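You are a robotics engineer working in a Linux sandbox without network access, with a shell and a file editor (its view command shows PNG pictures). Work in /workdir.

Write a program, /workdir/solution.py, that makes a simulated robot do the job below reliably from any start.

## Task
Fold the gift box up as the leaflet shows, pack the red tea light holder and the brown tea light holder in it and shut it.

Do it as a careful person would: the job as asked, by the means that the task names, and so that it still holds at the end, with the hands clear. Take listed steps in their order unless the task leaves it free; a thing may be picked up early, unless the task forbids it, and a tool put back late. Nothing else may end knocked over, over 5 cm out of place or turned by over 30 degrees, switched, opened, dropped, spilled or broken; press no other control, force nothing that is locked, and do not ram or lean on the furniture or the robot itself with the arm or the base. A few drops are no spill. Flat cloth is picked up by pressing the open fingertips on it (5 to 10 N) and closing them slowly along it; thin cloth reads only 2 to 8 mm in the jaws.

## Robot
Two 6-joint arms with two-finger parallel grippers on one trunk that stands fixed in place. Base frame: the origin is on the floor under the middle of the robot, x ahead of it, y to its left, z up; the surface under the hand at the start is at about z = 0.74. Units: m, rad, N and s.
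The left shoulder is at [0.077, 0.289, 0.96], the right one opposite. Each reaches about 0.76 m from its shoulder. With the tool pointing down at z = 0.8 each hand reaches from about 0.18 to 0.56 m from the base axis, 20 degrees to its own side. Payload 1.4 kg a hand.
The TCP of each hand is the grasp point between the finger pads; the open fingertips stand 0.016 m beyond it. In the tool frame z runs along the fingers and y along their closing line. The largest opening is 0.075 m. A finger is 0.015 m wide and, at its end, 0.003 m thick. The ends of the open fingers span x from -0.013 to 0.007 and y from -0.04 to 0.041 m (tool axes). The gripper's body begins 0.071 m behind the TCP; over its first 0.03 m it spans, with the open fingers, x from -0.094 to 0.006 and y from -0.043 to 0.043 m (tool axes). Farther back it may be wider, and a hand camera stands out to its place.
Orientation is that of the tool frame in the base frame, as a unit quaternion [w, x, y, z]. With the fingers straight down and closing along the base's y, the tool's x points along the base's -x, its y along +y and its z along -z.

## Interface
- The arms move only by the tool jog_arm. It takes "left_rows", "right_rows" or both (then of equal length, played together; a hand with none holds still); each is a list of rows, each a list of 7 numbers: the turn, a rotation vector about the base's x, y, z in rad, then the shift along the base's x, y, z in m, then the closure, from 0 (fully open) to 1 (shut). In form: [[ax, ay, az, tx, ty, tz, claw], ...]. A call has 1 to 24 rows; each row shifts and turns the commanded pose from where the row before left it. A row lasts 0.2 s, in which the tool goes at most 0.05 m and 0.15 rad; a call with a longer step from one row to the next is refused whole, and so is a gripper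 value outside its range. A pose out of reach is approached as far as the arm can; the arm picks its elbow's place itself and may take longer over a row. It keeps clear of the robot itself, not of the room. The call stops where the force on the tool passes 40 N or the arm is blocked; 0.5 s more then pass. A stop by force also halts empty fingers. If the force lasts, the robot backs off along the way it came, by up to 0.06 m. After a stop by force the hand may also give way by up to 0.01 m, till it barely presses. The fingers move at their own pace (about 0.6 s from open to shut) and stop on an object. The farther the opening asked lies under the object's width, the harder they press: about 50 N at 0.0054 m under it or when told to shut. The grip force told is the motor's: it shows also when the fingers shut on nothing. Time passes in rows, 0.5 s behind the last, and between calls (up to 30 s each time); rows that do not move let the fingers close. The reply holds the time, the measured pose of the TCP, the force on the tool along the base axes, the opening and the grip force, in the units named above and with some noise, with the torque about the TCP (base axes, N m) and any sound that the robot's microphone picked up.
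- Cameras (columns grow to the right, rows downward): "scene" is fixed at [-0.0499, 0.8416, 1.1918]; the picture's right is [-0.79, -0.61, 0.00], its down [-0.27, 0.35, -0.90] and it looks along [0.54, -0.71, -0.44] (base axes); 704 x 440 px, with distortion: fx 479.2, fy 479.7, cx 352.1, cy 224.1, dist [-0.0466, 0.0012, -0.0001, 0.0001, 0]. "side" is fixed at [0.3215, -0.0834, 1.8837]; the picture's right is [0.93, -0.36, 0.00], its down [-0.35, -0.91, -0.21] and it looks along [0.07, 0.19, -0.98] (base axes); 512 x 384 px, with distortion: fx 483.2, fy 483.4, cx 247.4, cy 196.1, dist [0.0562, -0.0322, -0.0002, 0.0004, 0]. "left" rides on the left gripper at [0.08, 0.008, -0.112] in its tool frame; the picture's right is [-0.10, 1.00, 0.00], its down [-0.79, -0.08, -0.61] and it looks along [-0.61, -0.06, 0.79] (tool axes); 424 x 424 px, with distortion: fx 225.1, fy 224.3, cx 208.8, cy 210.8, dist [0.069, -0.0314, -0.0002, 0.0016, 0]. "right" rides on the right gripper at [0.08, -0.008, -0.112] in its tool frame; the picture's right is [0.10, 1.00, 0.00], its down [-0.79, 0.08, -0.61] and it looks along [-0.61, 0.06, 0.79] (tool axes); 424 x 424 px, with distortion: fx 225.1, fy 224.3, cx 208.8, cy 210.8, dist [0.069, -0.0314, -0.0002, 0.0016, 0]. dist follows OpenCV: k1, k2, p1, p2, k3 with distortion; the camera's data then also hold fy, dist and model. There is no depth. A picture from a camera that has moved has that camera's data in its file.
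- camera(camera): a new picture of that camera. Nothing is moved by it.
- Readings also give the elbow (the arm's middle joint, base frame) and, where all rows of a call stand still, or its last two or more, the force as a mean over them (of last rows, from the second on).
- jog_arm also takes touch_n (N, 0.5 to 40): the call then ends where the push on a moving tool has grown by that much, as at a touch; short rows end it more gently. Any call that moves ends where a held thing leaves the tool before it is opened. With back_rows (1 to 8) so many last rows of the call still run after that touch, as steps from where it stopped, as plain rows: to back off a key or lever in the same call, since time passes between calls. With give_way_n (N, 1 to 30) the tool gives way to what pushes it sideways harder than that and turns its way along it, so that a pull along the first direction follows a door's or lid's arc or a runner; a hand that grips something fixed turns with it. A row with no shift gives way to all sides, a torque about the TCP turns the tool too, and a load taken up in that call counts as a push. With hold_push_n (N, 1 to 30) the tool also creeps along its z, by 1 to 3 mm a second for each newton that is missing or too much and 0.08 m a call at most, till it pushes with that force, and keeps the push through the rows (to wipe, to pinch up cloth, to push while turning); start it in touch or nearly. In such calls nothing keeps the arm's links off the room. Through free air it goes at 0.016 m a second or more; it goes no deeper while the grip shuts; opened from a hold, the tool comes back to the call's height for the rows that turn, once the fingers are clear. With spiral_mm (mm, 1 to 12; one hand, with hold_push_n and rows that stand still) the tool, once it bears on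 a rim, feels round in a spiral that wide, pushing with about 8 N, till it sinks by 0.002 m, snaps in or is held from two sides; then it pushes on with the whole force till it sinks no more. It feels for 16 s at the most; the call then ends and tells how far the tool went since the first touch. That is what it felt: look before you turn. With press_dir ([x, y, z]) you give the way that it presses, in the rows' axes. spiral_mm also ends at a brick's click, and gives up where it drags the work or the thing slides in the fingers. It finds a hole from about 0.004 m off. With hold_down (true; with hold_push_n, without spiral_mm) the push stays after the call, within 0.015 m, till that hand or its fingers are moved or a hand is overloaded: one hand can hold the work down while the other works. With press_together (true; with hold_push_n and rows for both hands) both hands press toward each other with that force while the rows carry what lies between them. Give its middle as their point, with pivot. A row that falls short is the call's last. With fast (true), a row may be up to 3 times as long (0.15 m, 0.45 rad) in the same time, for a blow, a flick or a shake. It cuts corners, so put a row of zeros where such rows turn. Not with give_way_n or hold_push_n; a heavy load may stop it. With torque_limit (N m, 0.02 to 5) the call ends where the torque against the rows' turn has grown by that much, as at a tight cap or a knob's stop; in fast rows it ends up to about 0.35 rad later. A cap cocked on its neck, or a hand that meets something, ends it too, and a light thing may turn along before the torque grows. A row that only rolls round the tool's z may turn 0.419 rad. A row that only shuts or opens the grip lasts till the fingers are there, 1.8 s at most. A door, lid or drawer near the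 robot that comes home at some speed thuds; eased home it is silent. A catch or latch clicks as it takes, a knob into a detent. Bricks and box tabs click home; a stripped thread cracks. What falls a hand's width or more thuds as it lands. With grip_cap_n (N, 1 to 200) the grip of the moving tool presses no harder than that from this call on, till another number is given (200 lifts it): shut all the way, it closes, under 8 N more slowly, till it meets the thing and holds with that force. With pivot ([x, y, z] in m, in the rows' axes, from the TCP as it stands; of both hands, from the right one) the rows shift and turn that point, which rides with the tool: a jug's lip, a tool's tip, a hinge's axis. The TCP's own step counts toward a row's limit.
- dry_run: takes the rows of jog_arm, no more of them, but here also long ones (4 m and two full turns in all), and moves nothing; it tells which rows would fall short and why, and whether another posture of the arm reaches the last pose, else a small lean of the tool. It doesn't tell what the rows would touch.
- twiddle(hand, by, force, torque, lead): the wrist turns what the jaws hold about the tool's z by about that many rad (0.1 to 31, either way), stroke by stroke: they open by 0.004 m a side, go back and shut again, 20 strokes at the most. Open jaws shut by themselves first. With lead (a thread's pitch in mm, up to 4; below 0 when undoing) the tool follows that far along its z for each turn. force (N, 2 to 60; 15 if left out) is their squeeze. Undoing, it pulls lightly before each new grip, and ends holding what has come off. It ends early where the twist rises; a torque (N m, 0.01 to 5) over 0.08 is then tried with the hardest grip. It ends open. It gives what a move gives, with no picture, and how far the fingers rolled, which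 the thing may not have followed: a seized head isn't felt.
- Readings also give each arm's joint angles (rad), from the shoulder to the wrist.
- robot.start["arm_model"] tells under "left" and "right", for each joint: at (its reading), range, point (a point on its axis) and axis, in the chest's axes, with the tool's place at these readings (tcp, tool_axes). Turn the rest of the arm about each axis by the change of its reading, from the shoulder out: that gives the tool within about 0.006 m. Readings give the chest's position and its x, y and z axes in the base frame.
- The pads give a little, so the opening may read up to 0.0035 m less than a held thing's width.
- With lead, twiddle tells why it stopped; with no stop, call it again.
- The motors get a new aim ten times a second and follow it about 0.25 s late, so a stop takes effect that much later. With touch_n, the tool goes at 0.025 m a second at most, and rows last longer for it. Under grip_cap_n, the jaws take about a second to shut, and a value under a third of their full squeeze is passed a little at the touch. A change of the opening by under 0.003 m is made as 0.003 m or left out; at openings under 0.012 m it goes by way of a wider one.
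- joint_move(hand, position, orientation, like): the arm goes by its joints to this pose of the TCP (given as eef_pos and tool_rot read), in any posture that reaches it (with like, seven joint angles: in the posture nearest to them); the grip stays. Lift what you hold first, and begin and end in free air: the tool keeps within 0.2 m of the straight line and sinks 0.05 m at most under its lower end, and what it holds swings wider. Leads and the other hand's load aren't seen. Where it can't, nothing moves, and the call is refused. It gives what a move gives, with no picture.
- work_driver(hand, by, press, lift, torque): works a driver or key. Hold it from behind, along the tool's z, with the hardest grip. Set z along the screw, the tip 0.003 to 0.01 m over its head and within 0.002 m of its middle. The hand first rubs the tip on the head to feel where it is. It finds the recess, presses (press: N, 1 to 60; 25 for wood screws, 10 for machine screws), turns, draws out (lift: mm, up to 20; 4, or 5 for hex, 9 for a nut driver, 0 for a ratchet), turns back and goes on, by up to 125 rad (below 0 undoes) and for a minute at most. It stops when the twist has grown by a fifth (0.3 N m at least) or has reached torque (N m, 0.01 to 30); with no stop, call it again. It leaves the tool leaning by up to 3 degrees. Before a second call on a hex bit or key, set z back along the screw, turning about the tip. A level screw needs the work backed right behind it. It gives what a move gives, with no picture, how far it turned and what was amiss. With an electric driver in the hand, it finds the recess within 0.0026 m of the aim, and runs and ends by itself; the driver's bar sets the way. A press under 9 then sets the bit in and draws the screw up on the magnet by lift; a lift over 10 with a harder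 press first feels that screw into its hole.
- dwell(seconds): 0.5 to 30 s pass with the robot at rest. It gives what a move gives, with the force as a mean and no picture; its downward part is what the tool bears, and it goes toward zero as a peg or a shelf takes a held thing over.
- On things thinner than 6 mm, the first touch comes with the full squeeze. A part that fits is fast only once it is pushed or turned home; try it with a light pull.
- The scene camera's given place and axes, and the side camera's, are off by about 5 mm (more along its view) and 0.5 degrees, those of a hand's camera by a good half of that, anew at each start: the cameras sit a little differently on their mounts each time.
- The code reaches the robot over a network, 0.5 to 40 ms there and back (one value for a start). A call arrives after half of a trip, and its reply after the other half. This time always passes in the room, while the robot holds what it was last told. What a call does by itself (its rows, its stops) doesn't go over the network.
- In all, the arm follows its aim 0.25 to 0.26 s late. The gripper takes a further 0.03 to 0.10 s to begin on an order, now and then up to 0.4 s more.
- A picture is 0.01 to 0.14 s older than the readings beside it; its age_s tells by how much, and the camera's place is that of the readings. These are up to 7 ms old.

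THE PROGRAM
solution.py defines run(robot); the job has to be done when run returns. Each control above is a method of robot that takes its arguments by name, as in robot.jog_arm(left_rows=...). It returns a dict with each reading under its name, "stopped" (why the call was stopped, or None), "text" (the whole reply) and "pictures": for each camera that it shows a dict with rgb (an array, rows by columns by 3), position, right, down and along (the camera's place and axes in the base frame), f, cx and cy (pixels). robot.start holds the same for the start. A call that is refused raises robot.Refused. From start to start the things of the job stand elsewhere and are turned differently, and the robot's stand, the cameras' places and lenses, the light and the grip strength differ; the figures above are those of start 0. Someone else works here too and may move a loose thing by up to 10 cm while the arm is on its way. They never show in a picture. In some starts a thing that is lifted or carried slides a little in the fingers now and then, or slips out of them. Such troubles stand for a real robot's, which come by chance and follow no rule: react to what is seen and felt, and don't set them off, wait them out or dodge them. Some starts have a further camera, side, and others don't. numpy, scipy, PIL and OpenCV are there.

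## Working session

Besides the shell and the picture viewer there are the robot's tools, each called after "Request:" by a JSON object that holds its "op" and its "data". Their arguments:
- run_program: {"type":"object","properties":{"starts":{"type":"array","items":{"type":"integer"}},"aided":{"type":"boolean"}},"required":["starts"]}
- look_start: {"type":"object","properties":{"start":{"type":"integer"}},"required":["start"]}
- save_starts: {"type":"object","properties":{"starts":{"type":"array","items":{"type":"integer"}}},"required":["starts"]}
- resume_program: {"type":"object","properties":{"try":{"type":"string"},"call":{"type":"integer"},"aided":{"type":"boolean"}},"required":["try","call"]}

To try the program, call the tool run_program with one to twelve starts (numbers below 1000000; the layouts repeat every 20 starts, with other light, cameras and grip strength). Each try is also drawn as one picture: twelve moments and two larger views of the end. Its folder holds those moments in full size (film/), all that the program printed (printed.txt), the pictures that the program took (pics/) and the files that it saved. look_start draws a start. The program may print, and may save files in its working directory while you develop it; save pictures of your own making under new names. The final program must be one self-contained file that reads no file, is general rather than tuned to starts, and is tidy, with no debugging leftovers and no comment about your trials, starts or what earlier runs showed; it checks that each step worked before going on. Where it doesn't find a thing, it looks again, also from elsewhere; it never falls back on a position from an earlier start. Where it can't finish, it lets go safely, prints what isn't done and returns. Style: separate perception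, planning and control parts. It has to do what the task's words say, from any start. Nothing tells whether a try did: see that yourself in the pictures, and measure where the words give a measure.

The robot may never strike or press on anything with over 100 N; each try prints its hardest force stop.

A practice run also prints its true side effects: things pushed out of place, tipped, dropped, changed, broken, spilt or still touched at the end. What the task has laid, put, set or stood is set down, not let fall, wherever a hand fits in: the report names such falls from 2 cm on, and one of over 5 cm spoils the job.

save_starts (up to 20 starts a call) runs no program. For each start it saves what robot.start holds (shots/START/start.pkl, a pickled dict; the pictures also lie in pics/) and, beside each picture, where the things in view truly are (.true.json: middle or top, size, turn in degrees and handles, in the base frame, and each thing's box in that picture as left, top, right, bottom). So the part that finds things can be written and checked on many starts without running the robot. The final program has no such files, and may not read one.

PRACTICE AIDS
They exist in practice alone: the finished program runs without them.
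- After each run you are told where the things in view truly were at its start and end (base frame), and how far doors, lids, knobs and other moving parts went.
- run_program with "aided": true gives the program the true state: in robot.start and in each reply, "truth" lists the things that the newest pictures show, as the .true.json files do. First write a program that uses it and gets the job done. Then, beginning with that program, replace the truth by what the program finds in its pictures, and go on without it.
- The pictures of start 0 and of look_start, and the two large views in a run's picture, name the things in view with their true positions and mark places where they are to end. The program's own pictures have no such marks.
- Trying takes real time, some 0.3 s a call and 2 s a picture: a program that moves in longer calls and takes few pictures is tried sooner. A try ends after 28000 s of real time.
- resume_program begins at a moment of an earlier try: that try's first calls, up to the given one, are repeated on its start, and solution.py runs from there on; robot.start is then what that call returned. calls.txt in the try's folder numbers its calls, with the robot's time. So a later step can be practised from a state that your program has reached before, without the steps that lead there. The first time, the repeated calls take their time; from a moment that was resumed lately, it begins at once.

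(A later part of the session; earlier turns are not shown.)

```bash
cd /workdir; ls runs/069_start24 runs/069_start24/film; sed -n 300,325p src/70_job.py; W=150 tools/k 069_start33 600 880 | grep -vE "raised|swept" | head -120
```

```text
runs/069_start24:
calls.txt
ck116.pkl
ck20.pkl
ck368.pkl
film
film.png
look020.jpg
look023.jpg
look037.jpg
look039.jpg
look053.jpg
look055.jpg
look068.jpg
look070.jpg
look082.jpg
look084.jpg
look097.jpg
look099.jpg
look101.jpg
look114.jpg
look116.jpg
look125.jpg
look134.jpg
look143.jpg
look152.jpg
look161.jpg
look170.jpg
look179.jpg
look188.jpg
look197.jpg
look206.jpg
look215.jpg
look224.jpg
look233.jpg
look242.jpg
look251.jpg
look260.jpg
look269.jpg
look278.jpg
look287.jpg
look296.jpg
look305.jpg
look314.jpg
look323.jpg
look332.jpg
look341.jpg
look350.jpg
look359.jpg
look368.jpg
looks.pkl
out.txt
pics
printed.txt
snap369.jpg
solution.py

runs/069_start24/film:
00_0s.png
01_26s.png
02_61s.png
03_114s.png
04_155s.png
05_202s.png
06_302s.png
07_395s.png
08_491s.png
09_649s.png
10_813s.png
11_913s.png
        def done():
            return self.measure(name) >= low

        self.persist(done, attempt, 6)

    def bend_over(self, side, fold):
        """Stand the front wall up and bend the inner wall over it."""
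        body, tracker = self.body, self.tracker
        where = self.site("front wall"), tracker.angle("front wall"), self.bend("wall top")
        clear, touching = fold.approach(*where)
        body.settle(side, clear.backed(30))
        body.settle(side, clear, 8)
        note("start")
        body.move(side, [touching], 5)
        note("under")
        tracker.expect_angles({"front wall": (48, 12), "wall top": (65, 15), "inner wall": (12, 6)})
        tracker.loosen(3, 1)
        for aim in fold.sweep(*where):
            body.servo({side: aim}, 11, 5)
            note("swept")
        body.wait(20)
        body.glide(side, [aim.raised(30), aim.raised(95)], 12)

    def roll_over(self, side, fold):
        """Hold the front wall up and fold the inner wall down behind the ears until its tabs click home."""
        body, tracker = self.body, self.tracker
600 fold | r [-1. -80.2 30.1] F[-1 4 -1] f5 w50 g1 | F90 T50 I63
601 fold | r [-1.1 -82.3 29.8] F[0 2 -1] f7 w47 g1 | F85 T49 I63
602 fold | r [-1.4 -82.1 28. ] F[0 2 -1] f12 w41 g1 | F86 T54 I66
603 fold | r [-1.3 -82. 28.5] F[0 2 -1] f15 w35 g2 | F88 T58 I74
604 fold | r [-1.3 -80.6 28.6] F[0 2 -3] f8 w29 g2 | F90 T59 I81
605 fold | r [-1.5 -80.2 25.7] F[0 3 -4] f4 w20 g2 | F90 T66 I93
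606 fold | r [-1.1 -79.4 25.4] F[0 3 -6] f6 w11 g11 | F90 T69 I107
607 down | r [4.3 -80. 2.2] F[0 3 -6] f6 w26 g2 | F88 T71 I88
608 squeezed | r [4.6 -74.7 2.6] F[0 2 -2] f2 w8 g56 | F90 T68 I112
609 eased 0 | r [4.8 -72.3 2.2] F[0 2 -2] f3 w14 g2 | F89 T71 I103
610 down | r [5.4 -79.8 1.9] F[0 2 -6] f8 w21 g7 | F89 T69 I96
611 squeezed | r [5.8 -74.6 2.5] F[-1 3 -3] f5 w9 g39 | F90 T71 I109
612 eased 0 | r [6.2 -74.1 2. ] F[-1 2 -2] f2 w15 g0 | F90 T70 I108
613 down | r [6.5 -80.5 2. ] F[0 2 -4] f8 w20 g0 | F90 T70 I108
614 squeezed | r [7.2 -74.3 2.5] F[-1 3 -3] f5 w8 g56 | F90 T69 I111
615 eased 0 | r [7. -71. 2.] F[-1 2 -2] f2 w15 g3 | F89 T71 I102
616 down | r [7.3 -79. 1.9] F[0 2 -5] f7 w20 g3 | F89 T70 I96
617 squeezed | r [7.7 -74. 2.4] F[-1 2 -2] f6 w9 g56 | F90 T71 I110
618 eased 0 | r [8. -71.1 1.9] F[-1 2 -2] f2 w15 g0 | F90 T70 I109
619 down | r [8.2 -79.9 2.4] F[-1 3 -6] f6 w20 g0 | F90 T70 I109
620 squeezed | r [8.2 -73.7 2.5] F[-1 3 -3] f6 w8 g56 | F90 T69 I111
621 eased 0 | r [8.4 -70.8 1.9] F[-1 2 -2] f4 w15 g4 | F89 T71 I102
627 look l q0.78/0.98 j[-1 -3 -3] F=51~(52) T=88~(51) I=31~(65) LF=109~(85) RF=111~(85) err [-12 1 1]
629 look l q0.78/0.98 j[0 1 0] F=52~(52) T=93~(51) I=25(65) LF=111~(85) RF=108~(85) err [-11 1 1]
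631 look l q0.86/0.96 j[-1 0 -1] F=51~(52) T=93(51) I=25(65) LF=115~(85) RF=110~(85) err [-11 1 1]
631 plan right 0.7 RollOver(-1, p12, a0, r-42) [-0. 54.8 4. ] | l [-52.9 -46.2 144.9] f5 w75 g0 | F52 T51 I65
633 look l q0.80/0.97 j[0 0 2] F=53(52) T=93(51) I=25(65) LF=116~(85) RF=86~(85) err [-12 1 1]
638 look r q0.80/0.97 j[0 -1 -1] T=93(51) I=25(65) LF=117~(85) RF=86~(85) err [-12 2 1]
644 start | r [1. -111.4 24.7] f4 w75 g0 | F52 T51 I65
652 fold | r [-0.4 -80. 29.9] F[1 3 0] f3 w51 g1 | F90 T49 I64
653 fold | r [-0.5 -81.9 29.8] F[1 2 0] f5 w48 g1 | F86 T49 I64
654 fold | r [-0.9 -81.4 30.4] F[1 2 1] f14 w41 g1 | F87 T51 I64
655 fold | r [-0.4 -81. 31. ] F[1 2 -1] f6 w36 g1 | F88 T55 I71
656 fold | r [0.5 -79.5 29.2] F[1 2 -2] f14 w31 g2 | F89 T59 I77
657 fold | r [0.9 -80.7 20.6] F[1 2 -3] f5 w18 g2 | F90 T71 I92
658 slip 1 | r [2.3 -81.7 18.9] f8 w8 g56 | F90 T71 I109
660 fold | r [1.1 -80. 18.2] F[0 3 -4] f6 w8 g56 | F90 T71 I109
661 down | r [6.6 -79.2 1.7] F[0 2 -4] f7 w27 g6 | F89 T65 I92
662 squeezed | r [7.1 -74.4 1.5] F[-1 2 -2] f7 w9 g56 | F90 T69 I111
663 eased 0 | r [6.8 -71.7 1.7] F[0 1 -1] f3 w15 g2 | F89 T71 I102
664 down | r [7.1 -79.1 1.1] F[0 2 -5] f6 w22 g1 | F88 T69 I94
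665 squeezed | r [7.3 -74.4 1.4] F[-1 2 -2] f7 w9 g56 | F90 T68 I112
666 eased 0 | r [6.9 -71.1 1. ] F[-1 1 -1] f4 w15 g3 | F89 T70 I103
667 down | r [6.9 -78.7 0.8] F[0 1 -3] f9 w20 g1 | F89 T70 I96
668 squeezed | r [7.2 -74.1 1.5] F[-1 2 -1] f6 w9 g41 | F90 T69 I111
669 eased 0 | r [7.5 -71.3 1.2] F[-1 1 -1] f3 w15 g3 | F89 T70 I102
670 down | r [7.2 -79.7 1.2] F[0 2 -4] f9 w19 g2 | F89 T70 I98
671 squeezed | r [7.4 -74.1 1.6] F[-1 2 -2] f6 w9 g42 | F90 T72 I109
672 eased 0 | r [7.3 -71.3 1.2] F[-1 2 -2] f3 w15 g0 | F90 T72 I107
673 down | r [6.9 -80.4 1.6] F[0 3 -5] f7 w21 g0 | F90 T72 I107
674 squeezed | r [7. -73.6 1.8] F[-1 3 -3] f6 w8 g55 | F90 T72 I108
675 eased 0 | r [7.5 -71. 1.3] F[-1 2 -3] f4 w15 g1 | F90 T72 I106
681 look l q0.76/0.80 j[1 -3 0] F=31~(90) T=76~(72) I=2~(106) LF=75~(90) RF=93~(90) err [-11 1 1]
683 look l q0.89/0.93 j[-3 -1 -1] F=89~(90) T=92~(72) I=35~(106) LF=83(90) RF=83~(90) err [-9 2 1]
685 look l q0.90/0.97 j[2 0 0] F=91~(90) T=93~(72) I=39~(106) LF=82(90) RF=81(90) err [-9 2 1]
687 look l q0.91/0.96 j[1 -2 1] F=89(90) T=93~(72) I=29~(106) LF=82(90) RF=81(90) err [-10 3 1]
690 look l q0.83/0.98 j[0 3 1] T=83~(72) I=11(106) LF=82(90) RF=81(90) err [-10 3 1]
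692 look l q0.82/0.94 j[1 -3 -1] T=84(72) I=11(106) LF=82(90) RF=81(90) err [-10 3 1]
692 plan right 0.7 RollOver(-1, p12, a0, r-42) [-0. 54.8 4. ] | l [31.1 -46.7 162.9] f3 w75 g0 | F90 T72 I106
694 look l q0.78/0.97 j[0 2 2] T=84(72) I=11(106) LF=82(90) RF=81(90) err [-11 3 1]
701 look r q0.86/0.97 j[0 -2 1] T=84(73) I=11(106) LF=82(90) RF=81(90) err [-11 4 1]
704 start | r [-1. -95.5 29.5] f3 w61 g0 | F90 T73 I106
712 fold | r [-1.6 -83.3 29.6] F[1 3 1] f5 w51 g0 | F90 T73 I106
713 fold | r [-1.2 -84.4 29.4] F[1 2 1] f3 w46 g1 | F90 T74 I105
714 fold | r [-1.1 -84. 29.6] F[1 2 1] f4 w40 g1 | F90 T74 I104
715 fold | r [-1.3 -83.5 30. ] F[1 2 1] f11 w37 g1 | F90 T75 I104
716 fold | r [-1.2 -83.6 29.7] F[1 3 -2] f9 w30 g2 | F90 T75 I104
717 fold | r [1.7 -84. 17.4] F[1 4 -2] f4 w20 g2 | F90 T76 I103
718 fold | r [1.9 -83.2 15.9] F[0 4 -1] f12 w11 g2 | F90 T76 I103
719 down | r [5.6 -83. 3.3] F[0 3 -5] f9 w26 g2 | F90 T76 I103
720 squeezed | r [6.1 -78.2 3.5] F[-1 3 -2] f4 w8 g44 | F90 T77 I104
721 eased 0 | r [5.8 -75.4 2.7] F[0 2 -1] f4 w15 g2 | F90 T76 I103
722 down | r [5.5 -83.4 3.4] F[0 3 -5] f8 w22 g0 | F90 T76 I103
723 squeezed | r [5.4 -78.1 3.3] F[-1 3 -3] f4 w8 g56 | F90 T77 I104
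724 eased 0 | r [6.2 -74.8 2.7] F[-1 2 -2] f4 w16 g0 | F90 T76 I103
725 down | r [6. -83.5 2.9] F[0 3 -5] f8 w19 g2 | F90 T76 I103
726 squeezed | r [6.9 -77.4 3.5] F[-1 3 -2] f5 w9 g56 | F90 T76 I104
727 eased 0 | r [7.4 -74.9 2.7] F[-1 2 -1] f4 w15 g0 | F90 T76 I103
728 down | r [7.1 -83.2 3. ] F[-1 3 -5] f8 w20 g0 | F90 T76 I103
729 squeezed | r [7.5 -77.4 3.2] F[-1 3 -2] f3 w8 g56 | F90 T76 I104
730 eased 0 | r [6. -74.7 2.8] F[-1 2 -2] f5 w15 g1 | F90 T76 I103
731 down | r [6.1 -82.9 3.3] F[0 3 -6] f8 w21 g0 | F90 T76 I103
732 squeezed | r [6.2 -77.2 3.4] F[-1 3 -3] f6 w8 g56 | F90 T76 I104
733 eased 0 | r [6.9 -73.9 2.8] F[-1 2 -2] f3 w16 g0 | F90 T76 I103
739 look l q0.76/0.79 j[-1 -1 -1] F=43~(90) T=63~(76) I=-3~(103) LF=82(90) RF=81(90) err [-11 2 1]
741 look l q0.89/0.95 j[0 -2 -1] F=64~(90) T=82~(76) I=18~(103) LF=83(90) RF=82(90) err [-11 3 0]
743 look l q0.87/0.96 j[-3 1 1] F=89(90) T=87~(76) I=10~(103) LF=83(90) RF=82(90) err [-10 4 0]
745 look l q0.93/0.98 j[3 2 0] T=83~(76) I=7(103) LF=83(90) RF=82(90) err [-10 3 0]
745 plan right 0.6 RollOver(-1, p12, a0, r-42) [-0. 54.8 4. ] | l [10. 7.7 150. ] f3 w75 g0 | F90 T76 I103
747 look l q0.78/0.98 j[1 -2 2] T=83(76) I=7(103) LF=83(90) RF=82(90) err [-11 3 1]
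752 look r q0.88/0.97 j[0 -1 0] T=82(76) I=7(103) LF=83(90) RF=82(90) err [-11 4 1]
757 start | r [0.4 -94. 30. ] f2 w61 g0 | F90 T76 I103
765 fold | r [-1.4 -84.1 28.1] F[0 3 2] f4 w52 g1 | F90 T76 I103
766 fold | r [-1.6 -83.7 28.6] F[0 2 2] f6 w48 g2 | F90 T76 I103
767 fold | r [-1.2 -83.2 29.3] F[1 3 2] f4 w43 g1 | F90 T76 I103
768 fold | r [-1.2 -83.8 29. ] F[1 4 0] f11 w37 g2 | F90 T76 I103
769 fold | r [-1.2 -84.3 28.8] F[1 4 -1] f15 w30 g2 | F90 T76 I103
770 fold | r [-0.1 -83.7 23.8] F[0 5 -3] f3 w21 g2 | F90 T76 I103
771 fold | r [0.5 -84.3 15. ] F[0 5 -2] f17 w11 g3 | F90 T76 I103
772 down | r [5.1 -83.9 3.4] F[0 3 -6] f8 w26 g2 | F90 T76 I103
773 squeezed | r [5.3 -78.5 3.1] F[-1 3 -2] f6 w8 g56 | F90 T76 I105
774 eased 0 | r [5.9 -75.5 2.5] F[-1 2 -2] f5 w16 g1 | F90 T75 I104
775 down | r [6.1 -83.3 3.1] F[0 3 -5] f8 w22 g0 | F90 T75 I104
776 squeezed | r [6.3 -78.4 3.2] F[-1 3 -3] f6 w8 g56 | F90 T75 I105
777 eased 0 | r [6.2 -75.2 2.4] F[-1 2 -3] f3 w15 g0 | F90 T75 I104
778 down | r [5.7 -83.8 3. ] F[0 3 -6] f9 w19 g0 | F90 T75 I104
779 squeezed | r [6.3 -78.2 3.2] F[-1 3 -3] f4 w8 g56 | F90 T75 I106
780 eased 0 | r [8. -74.7 2.9] F[-1 3 -3] f5 w16 g1 | F90 T75 I104
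781 down | r [7.3 -83.6 3. ] F[-1 3 -5] f8 w19 g0 | F90 T75 I104
782 squeezed | r [7.5 -77.8 3.3] F[-1 3 -2] f7 w8 g56 | F90 T75 I105
783 eased 0 | r [7.7 -75.1 3.1] F[-1 2 -2] f4 w15 g2 | F90 T75 I104
784 down | r [7.4 -84. 3.1] F[-1 3 -6] f7 w20 g0 | F90 T75 I104
785 squeezed | r [7.8 -77.5 3.2] F[-1 3 -3] f6 w8 g56 | F90 T76 I105
786 eased 0 | r [8.1 -74.6 2.6] F[-1 2 -2] f3 w16 g0 | F90 T75 I104
792 look r q0.89/0.98 j[1 -1 -1] F=90~(90) T=81~(75) I=3~(104) LF=84(90) RF=82(90) err [-10 3 1]
795 look l q0.91/0.98 j[0 2 -1] F=91(90) T=80~(75) I=14(104) LF=84(90) RF=81(90) err [-11 2 1]
797 look l q0.82/0.99 j[1 -1 -2] T=105~(75) I=14(104) LF=82(90) RF=82(90) err [-11 3 1]
801 look r q0.84/0.95 j[-1 -2 0] T=78~(75) I=14(104) LF=82(90) RF=81(90) err [-11 3 1]
804 look l q0.87/0.94 j[-4 1 1] T=102~(75) I=14(104) LF=82(90) RF=81(90) err [-10 3 1]
804 slide left Pinch(name='far side', 1, p0, a0) [294. 164.] 0.0 0.6 | l [-93.9 2. 194. ] f3 w75 g0 | F90 T75 I104
```

```bash
cd /workdir; for n in 26 27 29 35; do echo "## $n"; W=130 tools/k 069_start$n 0 2000 | awk '/MARK E4/{p=1} /MARK R/{p=0} p' | grep -vE "raised|look|start|plan|under" | awk '/swept/{l=$0; next} {if(l){print l; l=""} print}' | sed -E 's/ [LR]F9[0-9]//g' | head -40; done
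```

```text
## 26
377 === MARK E4 t 933 T13 I4 (294, 98, 1, -15.0, 0)
377 carry right 0.9 Grasp(foot=array([354.8, -126.4, 740. ]), yaw=(15.0), p0) Grasp(foot=array([490., -145., 740.]), yaw=(15.0), p
381 holder [0.4 -2.5 0. ] | r [119.5 -198.3 89.2] f3 w75 g0 | T13 I4
385 holder [0.4 -1.1 0. ] | r [121.4 -199.7 43.7] f2 w75 g0 | T13 I4
387 down | r [118.9 -207.1 7.2] F[0 1 -4] f4 w75 g0 | T13 I4
388 gripped | r [120.8 -203.6 6.7] F[0 0 -1] f2 w56 g30 | T13 I4
394 set | r [252.7 -183.6 6.7] F[0 0 -4] f5 w56 g30 | T13 I4
397 carry right 0.9 Grasp(foot=array([436. , -73.8, 740. ]), yaw=(15.0), p0) Grasp(foot=array([515., -70., 740.]), yaw=(15.0), pit
400 holder [-0.5 -1. 0. ] | r [183.3 -125.1 89.2] f1 w75 g0 | T13 I4
403 holder [0.4 -0.8 0. ] | r [183.8 -125.8 42.9] f2 w75 g0 | T13 I4
405 down | r [181.1 -132.5 7.1] F[0 1 -3] f6 w74 g0 | T13 I4
406 gripped | r [184.2 -130.2 7. ] F[0 0 -1] f2 w56 g30 | T13 I4
412 set | r [257.6 -104.7 8. ] F[0 1 -4] f5 w56 g31 | T13 I4
415 slide left Pinch(name='far side', 1, p0, a0) [312. 98.] 0.0 0.6 | r [230.5 -128.5 189.5] f13 w75 g0 | T13 I4
460 swept | r [3. -58.1 22.3] F[-1 -7 -2] f6 w29 g0 | F89 T97 I59
496 fold | r [-0.4 -79.9 31.1] F[0 4 -1] f6 w50 g1 | F90 T55 I34
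497 fold | r [-0.3 -80.7 31.1] F[0 3 -1] f3 w47 g1 | F89 T58 I34
498 fold | r [-0.7 -80.4 31.7] F[0 2 -2] f7 w41 g1 | F91 T68 I41
499 fold | r [-0.3 -79.5 31.6] F[0 2 -4] f7 w38 g1 | F91 T76 I44
500 fold | r [-0.4 -81.5 29.1] F[-1 2 -6] f11 w28 g2 | F90 T87 I50
501 fold | r [-0.5 -80.2 23.8] F[-1 2 -8] f7 w20 g5 | F90 T97 I60
502 fold | r [-0. -77.9 24.2] F[-1 2 -10] f9 w15 g34 | F89 T83 I82
503 down | r [3.6 -81.5 7. ] F[0 3 -7] f8 w25 g7 | F89 T93 I67
504 squeezed | r [3.9 -75.6 7.7] F[0 3 -3] f4 w9 g30 | F90 T70 I110
505 eased 0 | r [4.9 -72.9 6.8] F[0 2 -3] f2 w15 g1 | F90 T70 I109
506 down | r [6.7 -80.8 2.1] F[0 3 -5] f6 w22 g0 | F90 T70 I109
507 squeezed | r [7. -75.7 2.6] F[-1 3 -3] f4 w8 g52 | F90 T70 I110
508 eased 0 | r [7.9 -72.8 2. ] F[-1 2 -2] f2 w15 g0 | F90 T70 I108
509 down | r [6.9 -81.3 1.9] F[0 3 -5] f6 w18 g1 | F90 T70 I108
510 squeezed | r [7.7 -75.5 2.6] F[-1 3 -3] f4 w8 g52 | F90 T70 I110
511 eased 0 | r [7.1 -72.7 2.6] F[-1 2 -3] f2 w15 g1 | F90 T70 I108
512 down | r [7.3 -80.9 2. ] F[0 3 -5] f5 w21 g0 | F90 T70 I108
513 squeezed | r [7.5 -75.3 2.6] F[-1 3 -3] f3 w8 g52 | F90 T71 I109
514 eased 0 | r [7.4 -72.3 2.7] F[-1 2 -3] f2 w16 g1 | F90 T70 I108
515 down | r [7.8 -81. 2. ] F[0 3 -5] f7 w19 g1 | F90 T70 I108
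516 squeezed | r [8.1 -75. 2.4] F[-1 3 -3] f4 w8 g52 | F90 T70 I110
517 eased 0 | r [8.4 -72.4 1.9] F[-1 2 -3] f3 w16 g0 | F90 T70 I108
550 fold | r [-1.2 -84.3 27.8] F[0 4 0] f4 w51 g1 | F90 T69 I108
551 fold | r [-1.1 -85.5 27.8] F[0 4 0] f6 w45 g2 | F89 T57 I64
552 fold | r [-1.3 -83.9 28.3] F[0 3 2] f8 w42 g2 | F90 T57 I64
## 27
421 === MARK E4 t 1079 I5 T8 (348, 22, 1, 13.0, 0)
421 slide left Pinch(name='far side', 1, p-28, a30) [294. 131.] 15.0 0.6 | l [17.5 70.3 150.1] f4 w75 g0 | I5 T8
465 swept | r [-20. -57.6 25.9] F[1 -5 -4] f8 w29 g0 | I57 T98 F89
503 fold | r [-20.3 -79.8 31.2] F[1 4 -2] f4 w50 g1 | I32 T55 F91
504 fold | r [-20.6 -79.6 31.3] F[0 3 -2] f5 w48 g1 | I33 T57 F91
505 fold | r [-20.3 -80.3 31.6] F[0 2 -2] f12 w41 g1 | I42 T68 F91
506 fold | r [-20.2 -79.5 32.7] F[0 2 -3] f11 w38 g1 | I46 T76 F91
507 fold | r [-20.3 -80.7 28.6] F[0 2 -5] f6 w29 g2 | I50 T89 F90
508 fold | r [-19.9 -80.8 25. ] F[0 2 -7] f14 w20 g4 | I60 T96 F90
509 fold | r [-20.6 -77.5 25.1] F[0 2 -10] f10 w16 g32 | I79 T85 F89
510 down | r [-17.6 -80.3 3.5] F[0 2 -7] f5 w25 g13 | I74 T86 F89
511 squeezed | r [-17.6 -75.3 3.3] F[0 2 -3] f4 w9 g30 | I109 T71 F90
512 eased 0 | r [-17. -72.7 3.1] F[0 2 -3] f2 w15 g0 | I102 T77 F90
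513 down | r [-16.7 -83.2 3.5] F[0 3 -6] f8 w22 g0 | I101 T78 F90
514 squeezed | r [-16. -75.2 3.7] F[0 3 -3] f6 w9 g54 | I101 T79 F90
515 eased 0 | r [-15.3 -72.7 3.3] F[0 2 -3] f6 w15 g0 | I100 T80 F90
516 down | r [-15.7 -82.2 3.8] F[0 3 -6] f9 w20 g0 | I99 T80 F90
517 squeezed | r [-15.1 -75.3 3.7] F[0 2 -3] f7 w9 g53 | I100 T81 F90 [(517, 'heard', 'click, click')]
518 eased 2 | r [-14.9 -72.7 3.1] F[0 2 -3] f2 w15 g0 | I98 T81 F90
## 29
459 === MARK E4 t 1122 I3 T9 (354, 164, 0, 1.0, 0)
459 carry right 0.8 Grasp(foot=array([233.8, -58.2, 740. ]), yaw=(30.0), p14) Grasp(foot=array([235., -170., 740.]), yaw=(150.0), 
463 holder [4.2 6.1 0. ] | r [-114.3 -219.1 88.4] f3 w75 g0 | I3 T9
466 holder [-1.7 1.2 0. ] | r [-110.1 -213.4 42.9] f2 w75 g0 | I3 T9
468 down | r [-114.3 -215.8 7.7] F[0 1 -3] f7 w75 g0 | I3 T9
469 gripped | r [-111.7 -213.4 7.7] F[0 1 -1] f3 w56 g30 | I3 T9
475 set | r [-110.2 -328.3 8.1] F[0 0 -5] f6 w56 g30 | I3 T9
478 slide left Pinch(name='far side', 1, p0, a0) [312. 98.] -0.0 0.6 | r [-80.3 -351.4 186.8] f5 w75 g0 | I3 T9
520 swept | r [0.6 -56.5 24.1] F[2 -7 -1] f6 w29 g0 | I58 T98 F89
549 fold | r [-0.1 -81.8 30.7] F[1 4 1] f4 w50 g1 | I33 T54 F91
550 fold | r [-0.6 -81.2 31.4] F[0 3 0] f6 w47 g1 | I33 T54 F91
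551 fold | r [-0.8 -81. 33.9] F[0 3 -2] f5 w42 g1 | I47 T57 F91
552 fold | r [-1. -81.2 33.9] F[0 4 -4] f8 w37 g4 | I50 T67 F91
553 fold | r [-0.8 -81.8 27.8] F[0 3 -5] f7 w29 g3 | I52 T83 F91
554 slip 2 | r [-2.5 -85.4 26. ] f1 w19 g4 | I64 T95 F89
556 fold | r [-0.8 -83.3 23.7] F[0 4 -7] f15 w19 g5 | I62 T96 F90
557 fold | r [-0.7 -78.7 23.9] F[0 4 -9] f12 w15 g49 | I82 T81 F90
558 down | r [4. -82.1 2.5] F[0 3 -5] f7 w26 g4 | I67 T92 F90
559 squeezed | r [4.6 -77. 1.8] F[0 2 -1] f4 w9 g39 | I108 T72 F90
560 eased 0 | r [6.8 -74.2 0.6] F[-1 2 -1] f4 w15 g1 | I108 T70 F90
561 down | r [7.4 -81.7 0. ] F[0 2 -4] f8 w22 g0 | I108 T70 F90
562 squeezed | r [8.3 -76.9 0.6] F[-1 3 -2] f4 w8 g51 | I109 T71 F90
563 eased 0 | r [8.4 -73.3 0.1] F[-1 2 -2] f4 w16 g2 | I104 T75 F90
564 down | r [9. -81.5 -0.1] F[0 2 -4] f8 w20 g0 | I103 T76 F90
565 squeezed | r [9.5 -76.3 0.2] F[-1 3 -2] f6 w9 g51 | I103 T77 F90
566 eased 0 | r [8.9 -73.2 -0.1] F[-1 2 -2] f5 w15 g2 | I101 T78 F90
567 down | r [8.6 -82. -0.3] F[0 3 -4] f9 w18 g2 | I101 T78 F90
568 squeezed | r [9.1 -76.1 0.4] F[-1 3 -2] f5 w9 g51 | I102 T79 F90
569 eased 0 | r [8.5 -73.1 -0.1] F[-1 2 -2] f3 w15 g2 | I100 T78 F90
570 down | r [9.3 -80.8 0.1] F[0 3 -4] f7 w21 g0 | I100 T78 F90
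571 squeezed | r [10. -75.8 0.4] F[-1 3 -2] f6 w9 g52 | I102 T79 F90
572 eased 0 | r [9.9 -73.2 0. ] F[-1 2 -2] f4 w15 g2 | I100 T79 F90
605 fold | r [-1.1 -83.6 29.7] F[0 3 0] f3 w50 g1 | I100 T80 F90
606 fold | r [-1.6 -83.3 29.4] F[0 2 0] f4 w47 g1 | I99 T80 F90
607 fold | r [-2.1 -83.7 28.9] F[0 2 1] f7 w41 g1 | I99 T80 F90
608 fold | r [-2.4 -83.3 29.3] F[1 2 1] f7 w38 g1 | I99 T80 F90
609 fold | r [-1.1 -83.5 26.1] F[1 3 -1] f6 w30 g1 | I98 T81 F90
610 fold | r [0.2 -83.6 17.4] F[0 3 -1] f2 w20 g1 | I98 T81 F90
611 fold | r [0.7 -83.7 15. ] F[0 4 0] f3 w11 g1 | I98 T81 F90
612 down | r [5. -83.7 0.9] F[0 3 -4] f8 w27 g1 | I97 T82 F90
## 35
303 === MARK E4 t 762 T8 I7 (300, 35, 1, -13.0, 0)
303 slide left Pinch(name='far side', 1, p0, a0) [294. 65.] -0.0 0.7 | l [45. 95. 148.3] f1 w75 g0 | T8 I7
424 swept | r [1.3 -61.3 26.4] F[0 -1 0] f2 w30 g0 | F34 T55 I32
460 fold | r [-0.7 -80.7 28.6] F[1 4 -1] f4 w51 g0 | F91 T52 I31
461 fold | r [-0.4 -81.4 29.6] F[1 3 -1] f6 w45 g2 | F91 T56 I40
462 fold | r [-0.1 -81. 34.4] F[0 3 -3] f6 w42 g2 | F91 T60 I47
463 fold | r [-0.3 -81.6 32.3] F[0 3 -5] f8 w36 g1 | F91 T74 I50
464 fold | r [0.1 -82.4 25.4] F[0 2 -5] f7 w29 g2 | F91 T90 I52
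465 fold | r [0. -81.3 23.8] F[0 3 -7] f8 w21 g5 | F91 T96 I61
466 fold | r [-0. -77.9 23.9] F[-1 3 -10] f13 w16 g42 | F90 T81 I82
467 down | r [2.2 -82. 4. ] F[0 3 -5] f6 w26 g2 | F89 T91 I68
468 squeezed | r [2.3 -77.2 3.8] F[0 3 -3] f3 w8 g53 | F90 T73 I107
469 eased 0 | r [3.3 -74.6 3.3] F[0 2 -2] f3 w15 g0 | F90 T78 I101
470 down | r [3.7 -81.7 3.8] F[0 2 -5] f8 w22 g0 | F90 T78 I101
471 squeezed | r [3.8 -77.1 4. ] F[-1 3 -2] f2 w8 g53 | F90 T80 I101
472 eased 2 | r [4.3 -73.7 3.6] F[0 2 -2] f2 w16 g2 | F90 T80 I100
```

```bash
cd /workdir; for n in 30 32; do echo "## $n"; W=130 tools/k 069_start$n 0 2000 | awk '/MARK E4/{p=1} /MARK R/{p=0} p' | grep -vE "raised|start|plan|under" | sed -E 's/ [LR]F9[0-9]//g' | head -52; done
```

```text
## 30
376 === MARK E4 t 903 T2 I13 (322, 130, 1, 0.0, 0)
378 look l q0.84/0.98 j[2 3 1] T=14(2) err [-4 2 0]
384 look r q0.84/0.97 j[1 3 2] T=13(2) I=1(13) err [-4 1 0]
391 swept | r [-2.7 -164. 21. ] F[0 1 1] f3 w30 g0 | T7 I19 F6
392 swept | r [-2. -154.1 40.2] F[0 0 2] f5 w30 g1 | T10 I23 F15
393 swept | r [-1.6 -143. 56.8] F[0 2 2] f5 w30 g2 | T10 I23 F28
394 swept | r [-1.3 -128.8 69.8] F[1 2 2] f4 w30 g1 | T10 I23 F41
395 swept | r [-1.1 -113.2 79. ] F[0 1 1] f3 w30 g1 | T10 I24 F53
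396 swept | r [2.7 -93.1 90. ] F[0 2 -1] f9 w30 g0 | T10 I23 F67
397 swept | r [1. -79.7 85.7] F[0 2 -1] f4 w30 g0 | T10 I23 F77
398 swept | r [0.2 -63. 82.6] F[0 1 -1] f4 w30 g0 | T10 I23 F89
399 swept | r [0.4 -58.3 81.3] F[0 3 -3] f7 w30 g0 | T12 I25 F91
400 swept | r [-0.1 -53. 77.5] F[0 4 -4] f7 w30 g0 | T17 I31 F91
401 swept | r [0.2 -46. 70.5] F[0 4 -5] f5 w30 g0 | T30 I35 F91
402 swept | r [-0.2 -42.5 62. ] F[0 3 -5] f9 w30 g0 | T45 I35 F91
403 swept | r [0.4 -41.3 57. ] F[0 2 -6] f6 w29 g0 | T54 I35 F91
404 swept | r [0.3 -41. 55. ] F[0 2 -9] f8 w29 g0 | T53 I40 F91
405 swept | r [0.5 -43.5 45. ] F[0 1 -9] f9 w29 g0 | T48 I68 F91
406 swept | r [1. -45.6 40.8] F[0 -1 -9] f11 w29 g0 | T48 I78 F91
407 swept | r [1.5 -47.8 35.7] F[0 -2 -10] f14 w29 g0 | T48 I90 F90
408 swept | r [2.1 -53.4 27.1] F[0 -4 -9] f9 w29 g0 | T51 I101 F88
409 swept | r [2.3 -54.5 26. ] F[0 -5 -9] f10 w29 g0 | T52 I102 F89
416 look r q0.76/0.94 j[1 -4 -2] F=47~(52) T=27~(29) I=12~(60) err [-2 0 0]
418 look r q0.66/0.89 j[1 1 1] F=31~(52) T=25(29) I=14~(60) LF=80~(83) err [-3 0 0]
420 look l q0.86/0.98 j[1 1 0] F=52(52) I=15(60) LF=102~(83) err [-3 -2 0]
427 look r q0.69/0.93 j[0 0 0] T=25(29) I=15(60) LF=84~(83) err [-3 -2 0]
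432 swept | r [-0.3 -99.7 74.7] f4 w30 g0 | T29 I60 F52
433 swept | r [2.7 -92. 76. ] F[0 1 0] f5 w30 g0 | T29 I60 F52
434 swept | r [-1.6 -86.8 76.5] F[0 1 0] f2 w30 g0 | T29 I60 F52
435 swept | r [0.3 -77.4 77.2] F[0 1 0] f7 w30 g0 | T29 I60 F52
436 swept | r [0.3 -72.7 75.3] F[0 1 0] f4 w30 g0 | T29 I60 F52
437 swept | r [0. -65.5 75.1] F[0 1 -1] f2 w30 g0 | T29 I61 F58
438 swept | r [1.7 -57.1 74.3] F[0 1 -1] f0 w30 g0 | T29 I60 F52
439 swept | r [-1.1 -52.6 68.8] F[0 1 0] f2 w30 g0 | T29 I60 F52
440 swept | r [-0.9 -49.5 65.6] F[0 1 0] f3 w30 g0 | T29 I60 F52
441 swept | r [2.1 -46.1 63.2] F[0 2 -1] f3 w30 g0 | T29 I62 F51
442 swept | r [2.5 -40.2 59.4] F[0 1 -1] f2 w30 g0 | T30 I66 F51
443 swept | r [1.5 -42.2 51.8] F[0 0 -1] f4 w30 g0 | T32 I74 F45
444 swept | r [1.7 -43.8 45.7] F[-1 0 -1] f4 w30 g0 | T34 I77 F44
445 swept | r [1.2 -47.2 41.3] F[-1 0 -2] f5 w30 g0 | T34 I79 F40
446 swept | r [0.4 -51.5 37.3] F[-1 0 -2] f9 w30 g0 | T35 I80 F37
447 swept | r [-0.4 -53.5 33.8] F[-1 -1 -1] f7 w30 g0 | T35 I81 F35
448 swept | r [-3.1 -60.7 29.2] F[-1 0 -2] f11 w30 g0 | T34 I78 F30
449 swept | r [-1.9 -64.1 26.4] F[0 0 -2] f2 w30 g0 | T33 I76 F26
450 swept | r [0.4 -63.3 25.4] F[0 0 -2] f7 w30 g0 | T29 I63 F32
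457 look r q0.90/0.97 j[0 -3 -2] F=38~(41) T=66~(26) I=20~(56) LF=84~(83) err [-2 -1 0]
459 look r q0.70/0.93 j[1 1 1] F=37~(41) T=20~(26) I=-1(56) LF=85~(83) err [-2 -1 0]
461 look r q0.87/0.97 j[2 -2 0] F=48~(41) T=45(26) I=-1(56) LF=84(83) err [-3 0 0]
463 look l q0.91/0.98 j[0 0 0] F=39(41) T=45(26) I=-1(56) err [-4 -1 0]
469 look r q0.75/0.94 j[-2 0 1] T=44(26) I=-1(56) LF=83~(83) err [-4 0 0]
474 swept | r [1.7 -109.1 70.1] f7 w30 g0 | T26 I56 F41
475 swept | r [0.1 -102.7 73.1] f4 w30 g0 | T26 I56 F41
## 32
304 === MARK E4 t 807 I3 T11 (321, 26, 1, -15.0, 0)
304 slide left Pinch(name='far side', 1, p0, a0) [294. 65.] -0.0 0.7 | l [41.7 85.8 150.6] f4 w75 g0 | I3 T11
306 look l q0.71/0.98 j[-1 1 0] err [-7 2 1]
315 look l q0.92/0.96 j[0 1 -2] err [-10 4 1]
318 look l q0.94/0.98 j[-2 1 5] err [-9 3 1]
324 look r q0.84/0.96 j[0 2 0] err [-9 2 1]
331 swept | r [-8.6 -161.1 22.7] F[1 -2 2] f5 w30 g0 | F8 I8 T18
332 swept | r [-5.1 -153.6 43. ] F[2 -1 3] f5 w30 g1 | F17 I10 T22
333 swept | r [-4.5 -144.3 56.2] F[2 -1 3] f4 w30 g1 | F27 I10 T22
334 swept | r [-2.1 -128.7 70.3] F[3 0 3] f5 w30 g1 | F41 I10 T22
335 swept | r [0.4 -112. 79.1] F[2 0 2] f7 w30 g1 | F54 I10 T22
336 swept | r [3.2 -94.9 85.6] F[2 0 1] f5 w30 g0 | F66 I10 T22
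337 swept | r [5.2 -78. 87.7] F[1 0 0] f3 w30 g0 | F78 I10 T22
338 swept | r [2.4 -60.1 83.3] F[1 -1 0] f8 w30 g0 | F90 I10 T22
339 swept | r [2.8 -56.9 82. ] F[0 0 -2] f4 w30 g0 | F91 I12 T25
340 swept | r [2.4 -52. 78. ] F[0 1 -4] f6 w30 g0 | F91 I15 T32
341 swept | r [2.6 -44.1 68. ] F[0 -1 -4] f6 w30 g0 | F91 I16 T52
342 swept | r [2.6 -42.3 64.1] F[0 -1 -4] f6 w30 g0 | F91 I16 T59
343 swept | r [2.7 -40.3 54.9] F[0 -2 -4] f6 w30 g0 | F91 I16 T74
344 swept | r [2.3 -43.8 45.5] F[-1 -3 -3] f5 w30 g0 | F87 I16 T93
345 swept | r [2. -44.8 44. ] F[-1 -4 -3] f5 w30 g0 | F87 I17 T95
346 swept | r [2.2 -45.4 39.1] F[-1 -4 -4] f5 w29 g0 | F88 I24 T97
347 swept | r [2.9 -52.2 29.2] F[-1 -6 -2] f6 w29 g0 | F88 I46 T98
348 swept | r [3.7 -57.9 25.1] F[-1 -7 -1] f5 w29 g0 | F89 I59 T98
349 swept | r [4.1 -57.9 25.3] F[-1 -7 0] f7 w29 g0 | F89 I59 T98
356 look r q0.78/0.97 j[5 -5 -2] F=53~(50) T=64~(57) I=23~(34) err [-7 2 1]
358 look r q0.76/0.94 j[-3 -1 2] F=49~(50) T=38~(57) I=-1(34) err [-6 3 1]
360 look r q0.85/0.97 j[2 2 -2] F=47~(50) T=96(57) I=-1(34) err [-7 2 1]
363 look l q0.89/0.98 j[2 0 0] F=48(50) T=96(57) I=-1(34) err [-7 2 1]
368 look r q0.81/0.95 j[2 -3 1] T=96(57) I=-1(34) LF=84~(84) err [-7 3 0]
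379 fold | r [-0.3 -82.2 30.4] F[1 5 -1] f5 w51 g1 | F91 I34 T54
380 fold | r [-0.5 -82.3 30.3] F[1 4 -1] f5 w46 g1 | F91 I36 T58
381 fold | r [-0.5 -81.9 30.5] F[1 3 0] f9 w41 g2 | F91 I45 T68
382 fold | r [-0.5 -82.8 31. ] F[0 4 -2] f9 w36 g2 | F91 I51 T75
383 fold | r [-0.7 -82.2 30.7] F[0 4 -4] f6 w30 g4 | F91 I54 T82
384 slip 2 | r [-2.2 -86. 29.8] f2 w22 g3 | F89 I60 T92
385 HALT row 2 (right hand): the held thing left the tool | l [-0.6 60.3 3.6] f1 w0 g30 | F90 I62 T94
385 HALT row 2 (right hand): the held thing left the tool | l [-0.6 60.3 3.6] f1 w0 g30 | F90 I62 T94
385 HITCH row 2 (right hand): the held thing left the tool | l [-0.6 60.3 3.6] f1 w0 g30 | F90 I62 T94
394 look l q0.86/0.99 j[-1 2 -1] F=49~(52) T=94~(57) I=-3~(35) LF=90~(84) err [-7 2 1]
396 look l q0.91/0.98 j[0 0 1] F=57~(52) T=97~(57) I=-1~(35) LF=85~(84) err [-7 2 1]
403 look r q0.84/0.96 j[-1 0 0] F=53~(52) T=92~(57) I=-4(35) LF=77~(84) err [-9 3 1]
414 fold | r [-0.4 -82.2 29. ] F[1 5 -1] f4 w50 g1 | F91 I35 T54
415 fold | r [-0.7 -81.7 29.3] F[1 3 0] f3 w47 g1 | F91 I36 T58
416 fold | r [-0.3 -82.3 30.2] F[1 3 0] f5 w40 g2 | F91 I45 T69
417 fold | r [-0.5 -82.1 30.7] F[1 3 -1] f9 w37 g2 | F91 I52 T73
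418 slip 2 | r [-2.4 -85.8 31.5] f1 w28 g2 | F88 I56 T84
420 fold | r [-1.2 -81.4 30.8] F[1 3 -4] f8 w28 g3 | F91 I52 T85
421 slip 3 | r [-3.5 -85.4 28.3] f1 w19 g4 | F89 I64 T95
423 fold | r [-1.9 -81.6 26.4] F[0 4 -7] f10 w19 g5 | F91 I62 T95
424 fold | r [-1.7 -77.7 26.3] F[0 3 -11] f13 w16 g31 | F90 I78 T84
425 down | r [2. -81.7 4.4] F[1 2 -4] f8 w25 g9 | F89 I67 T93
```

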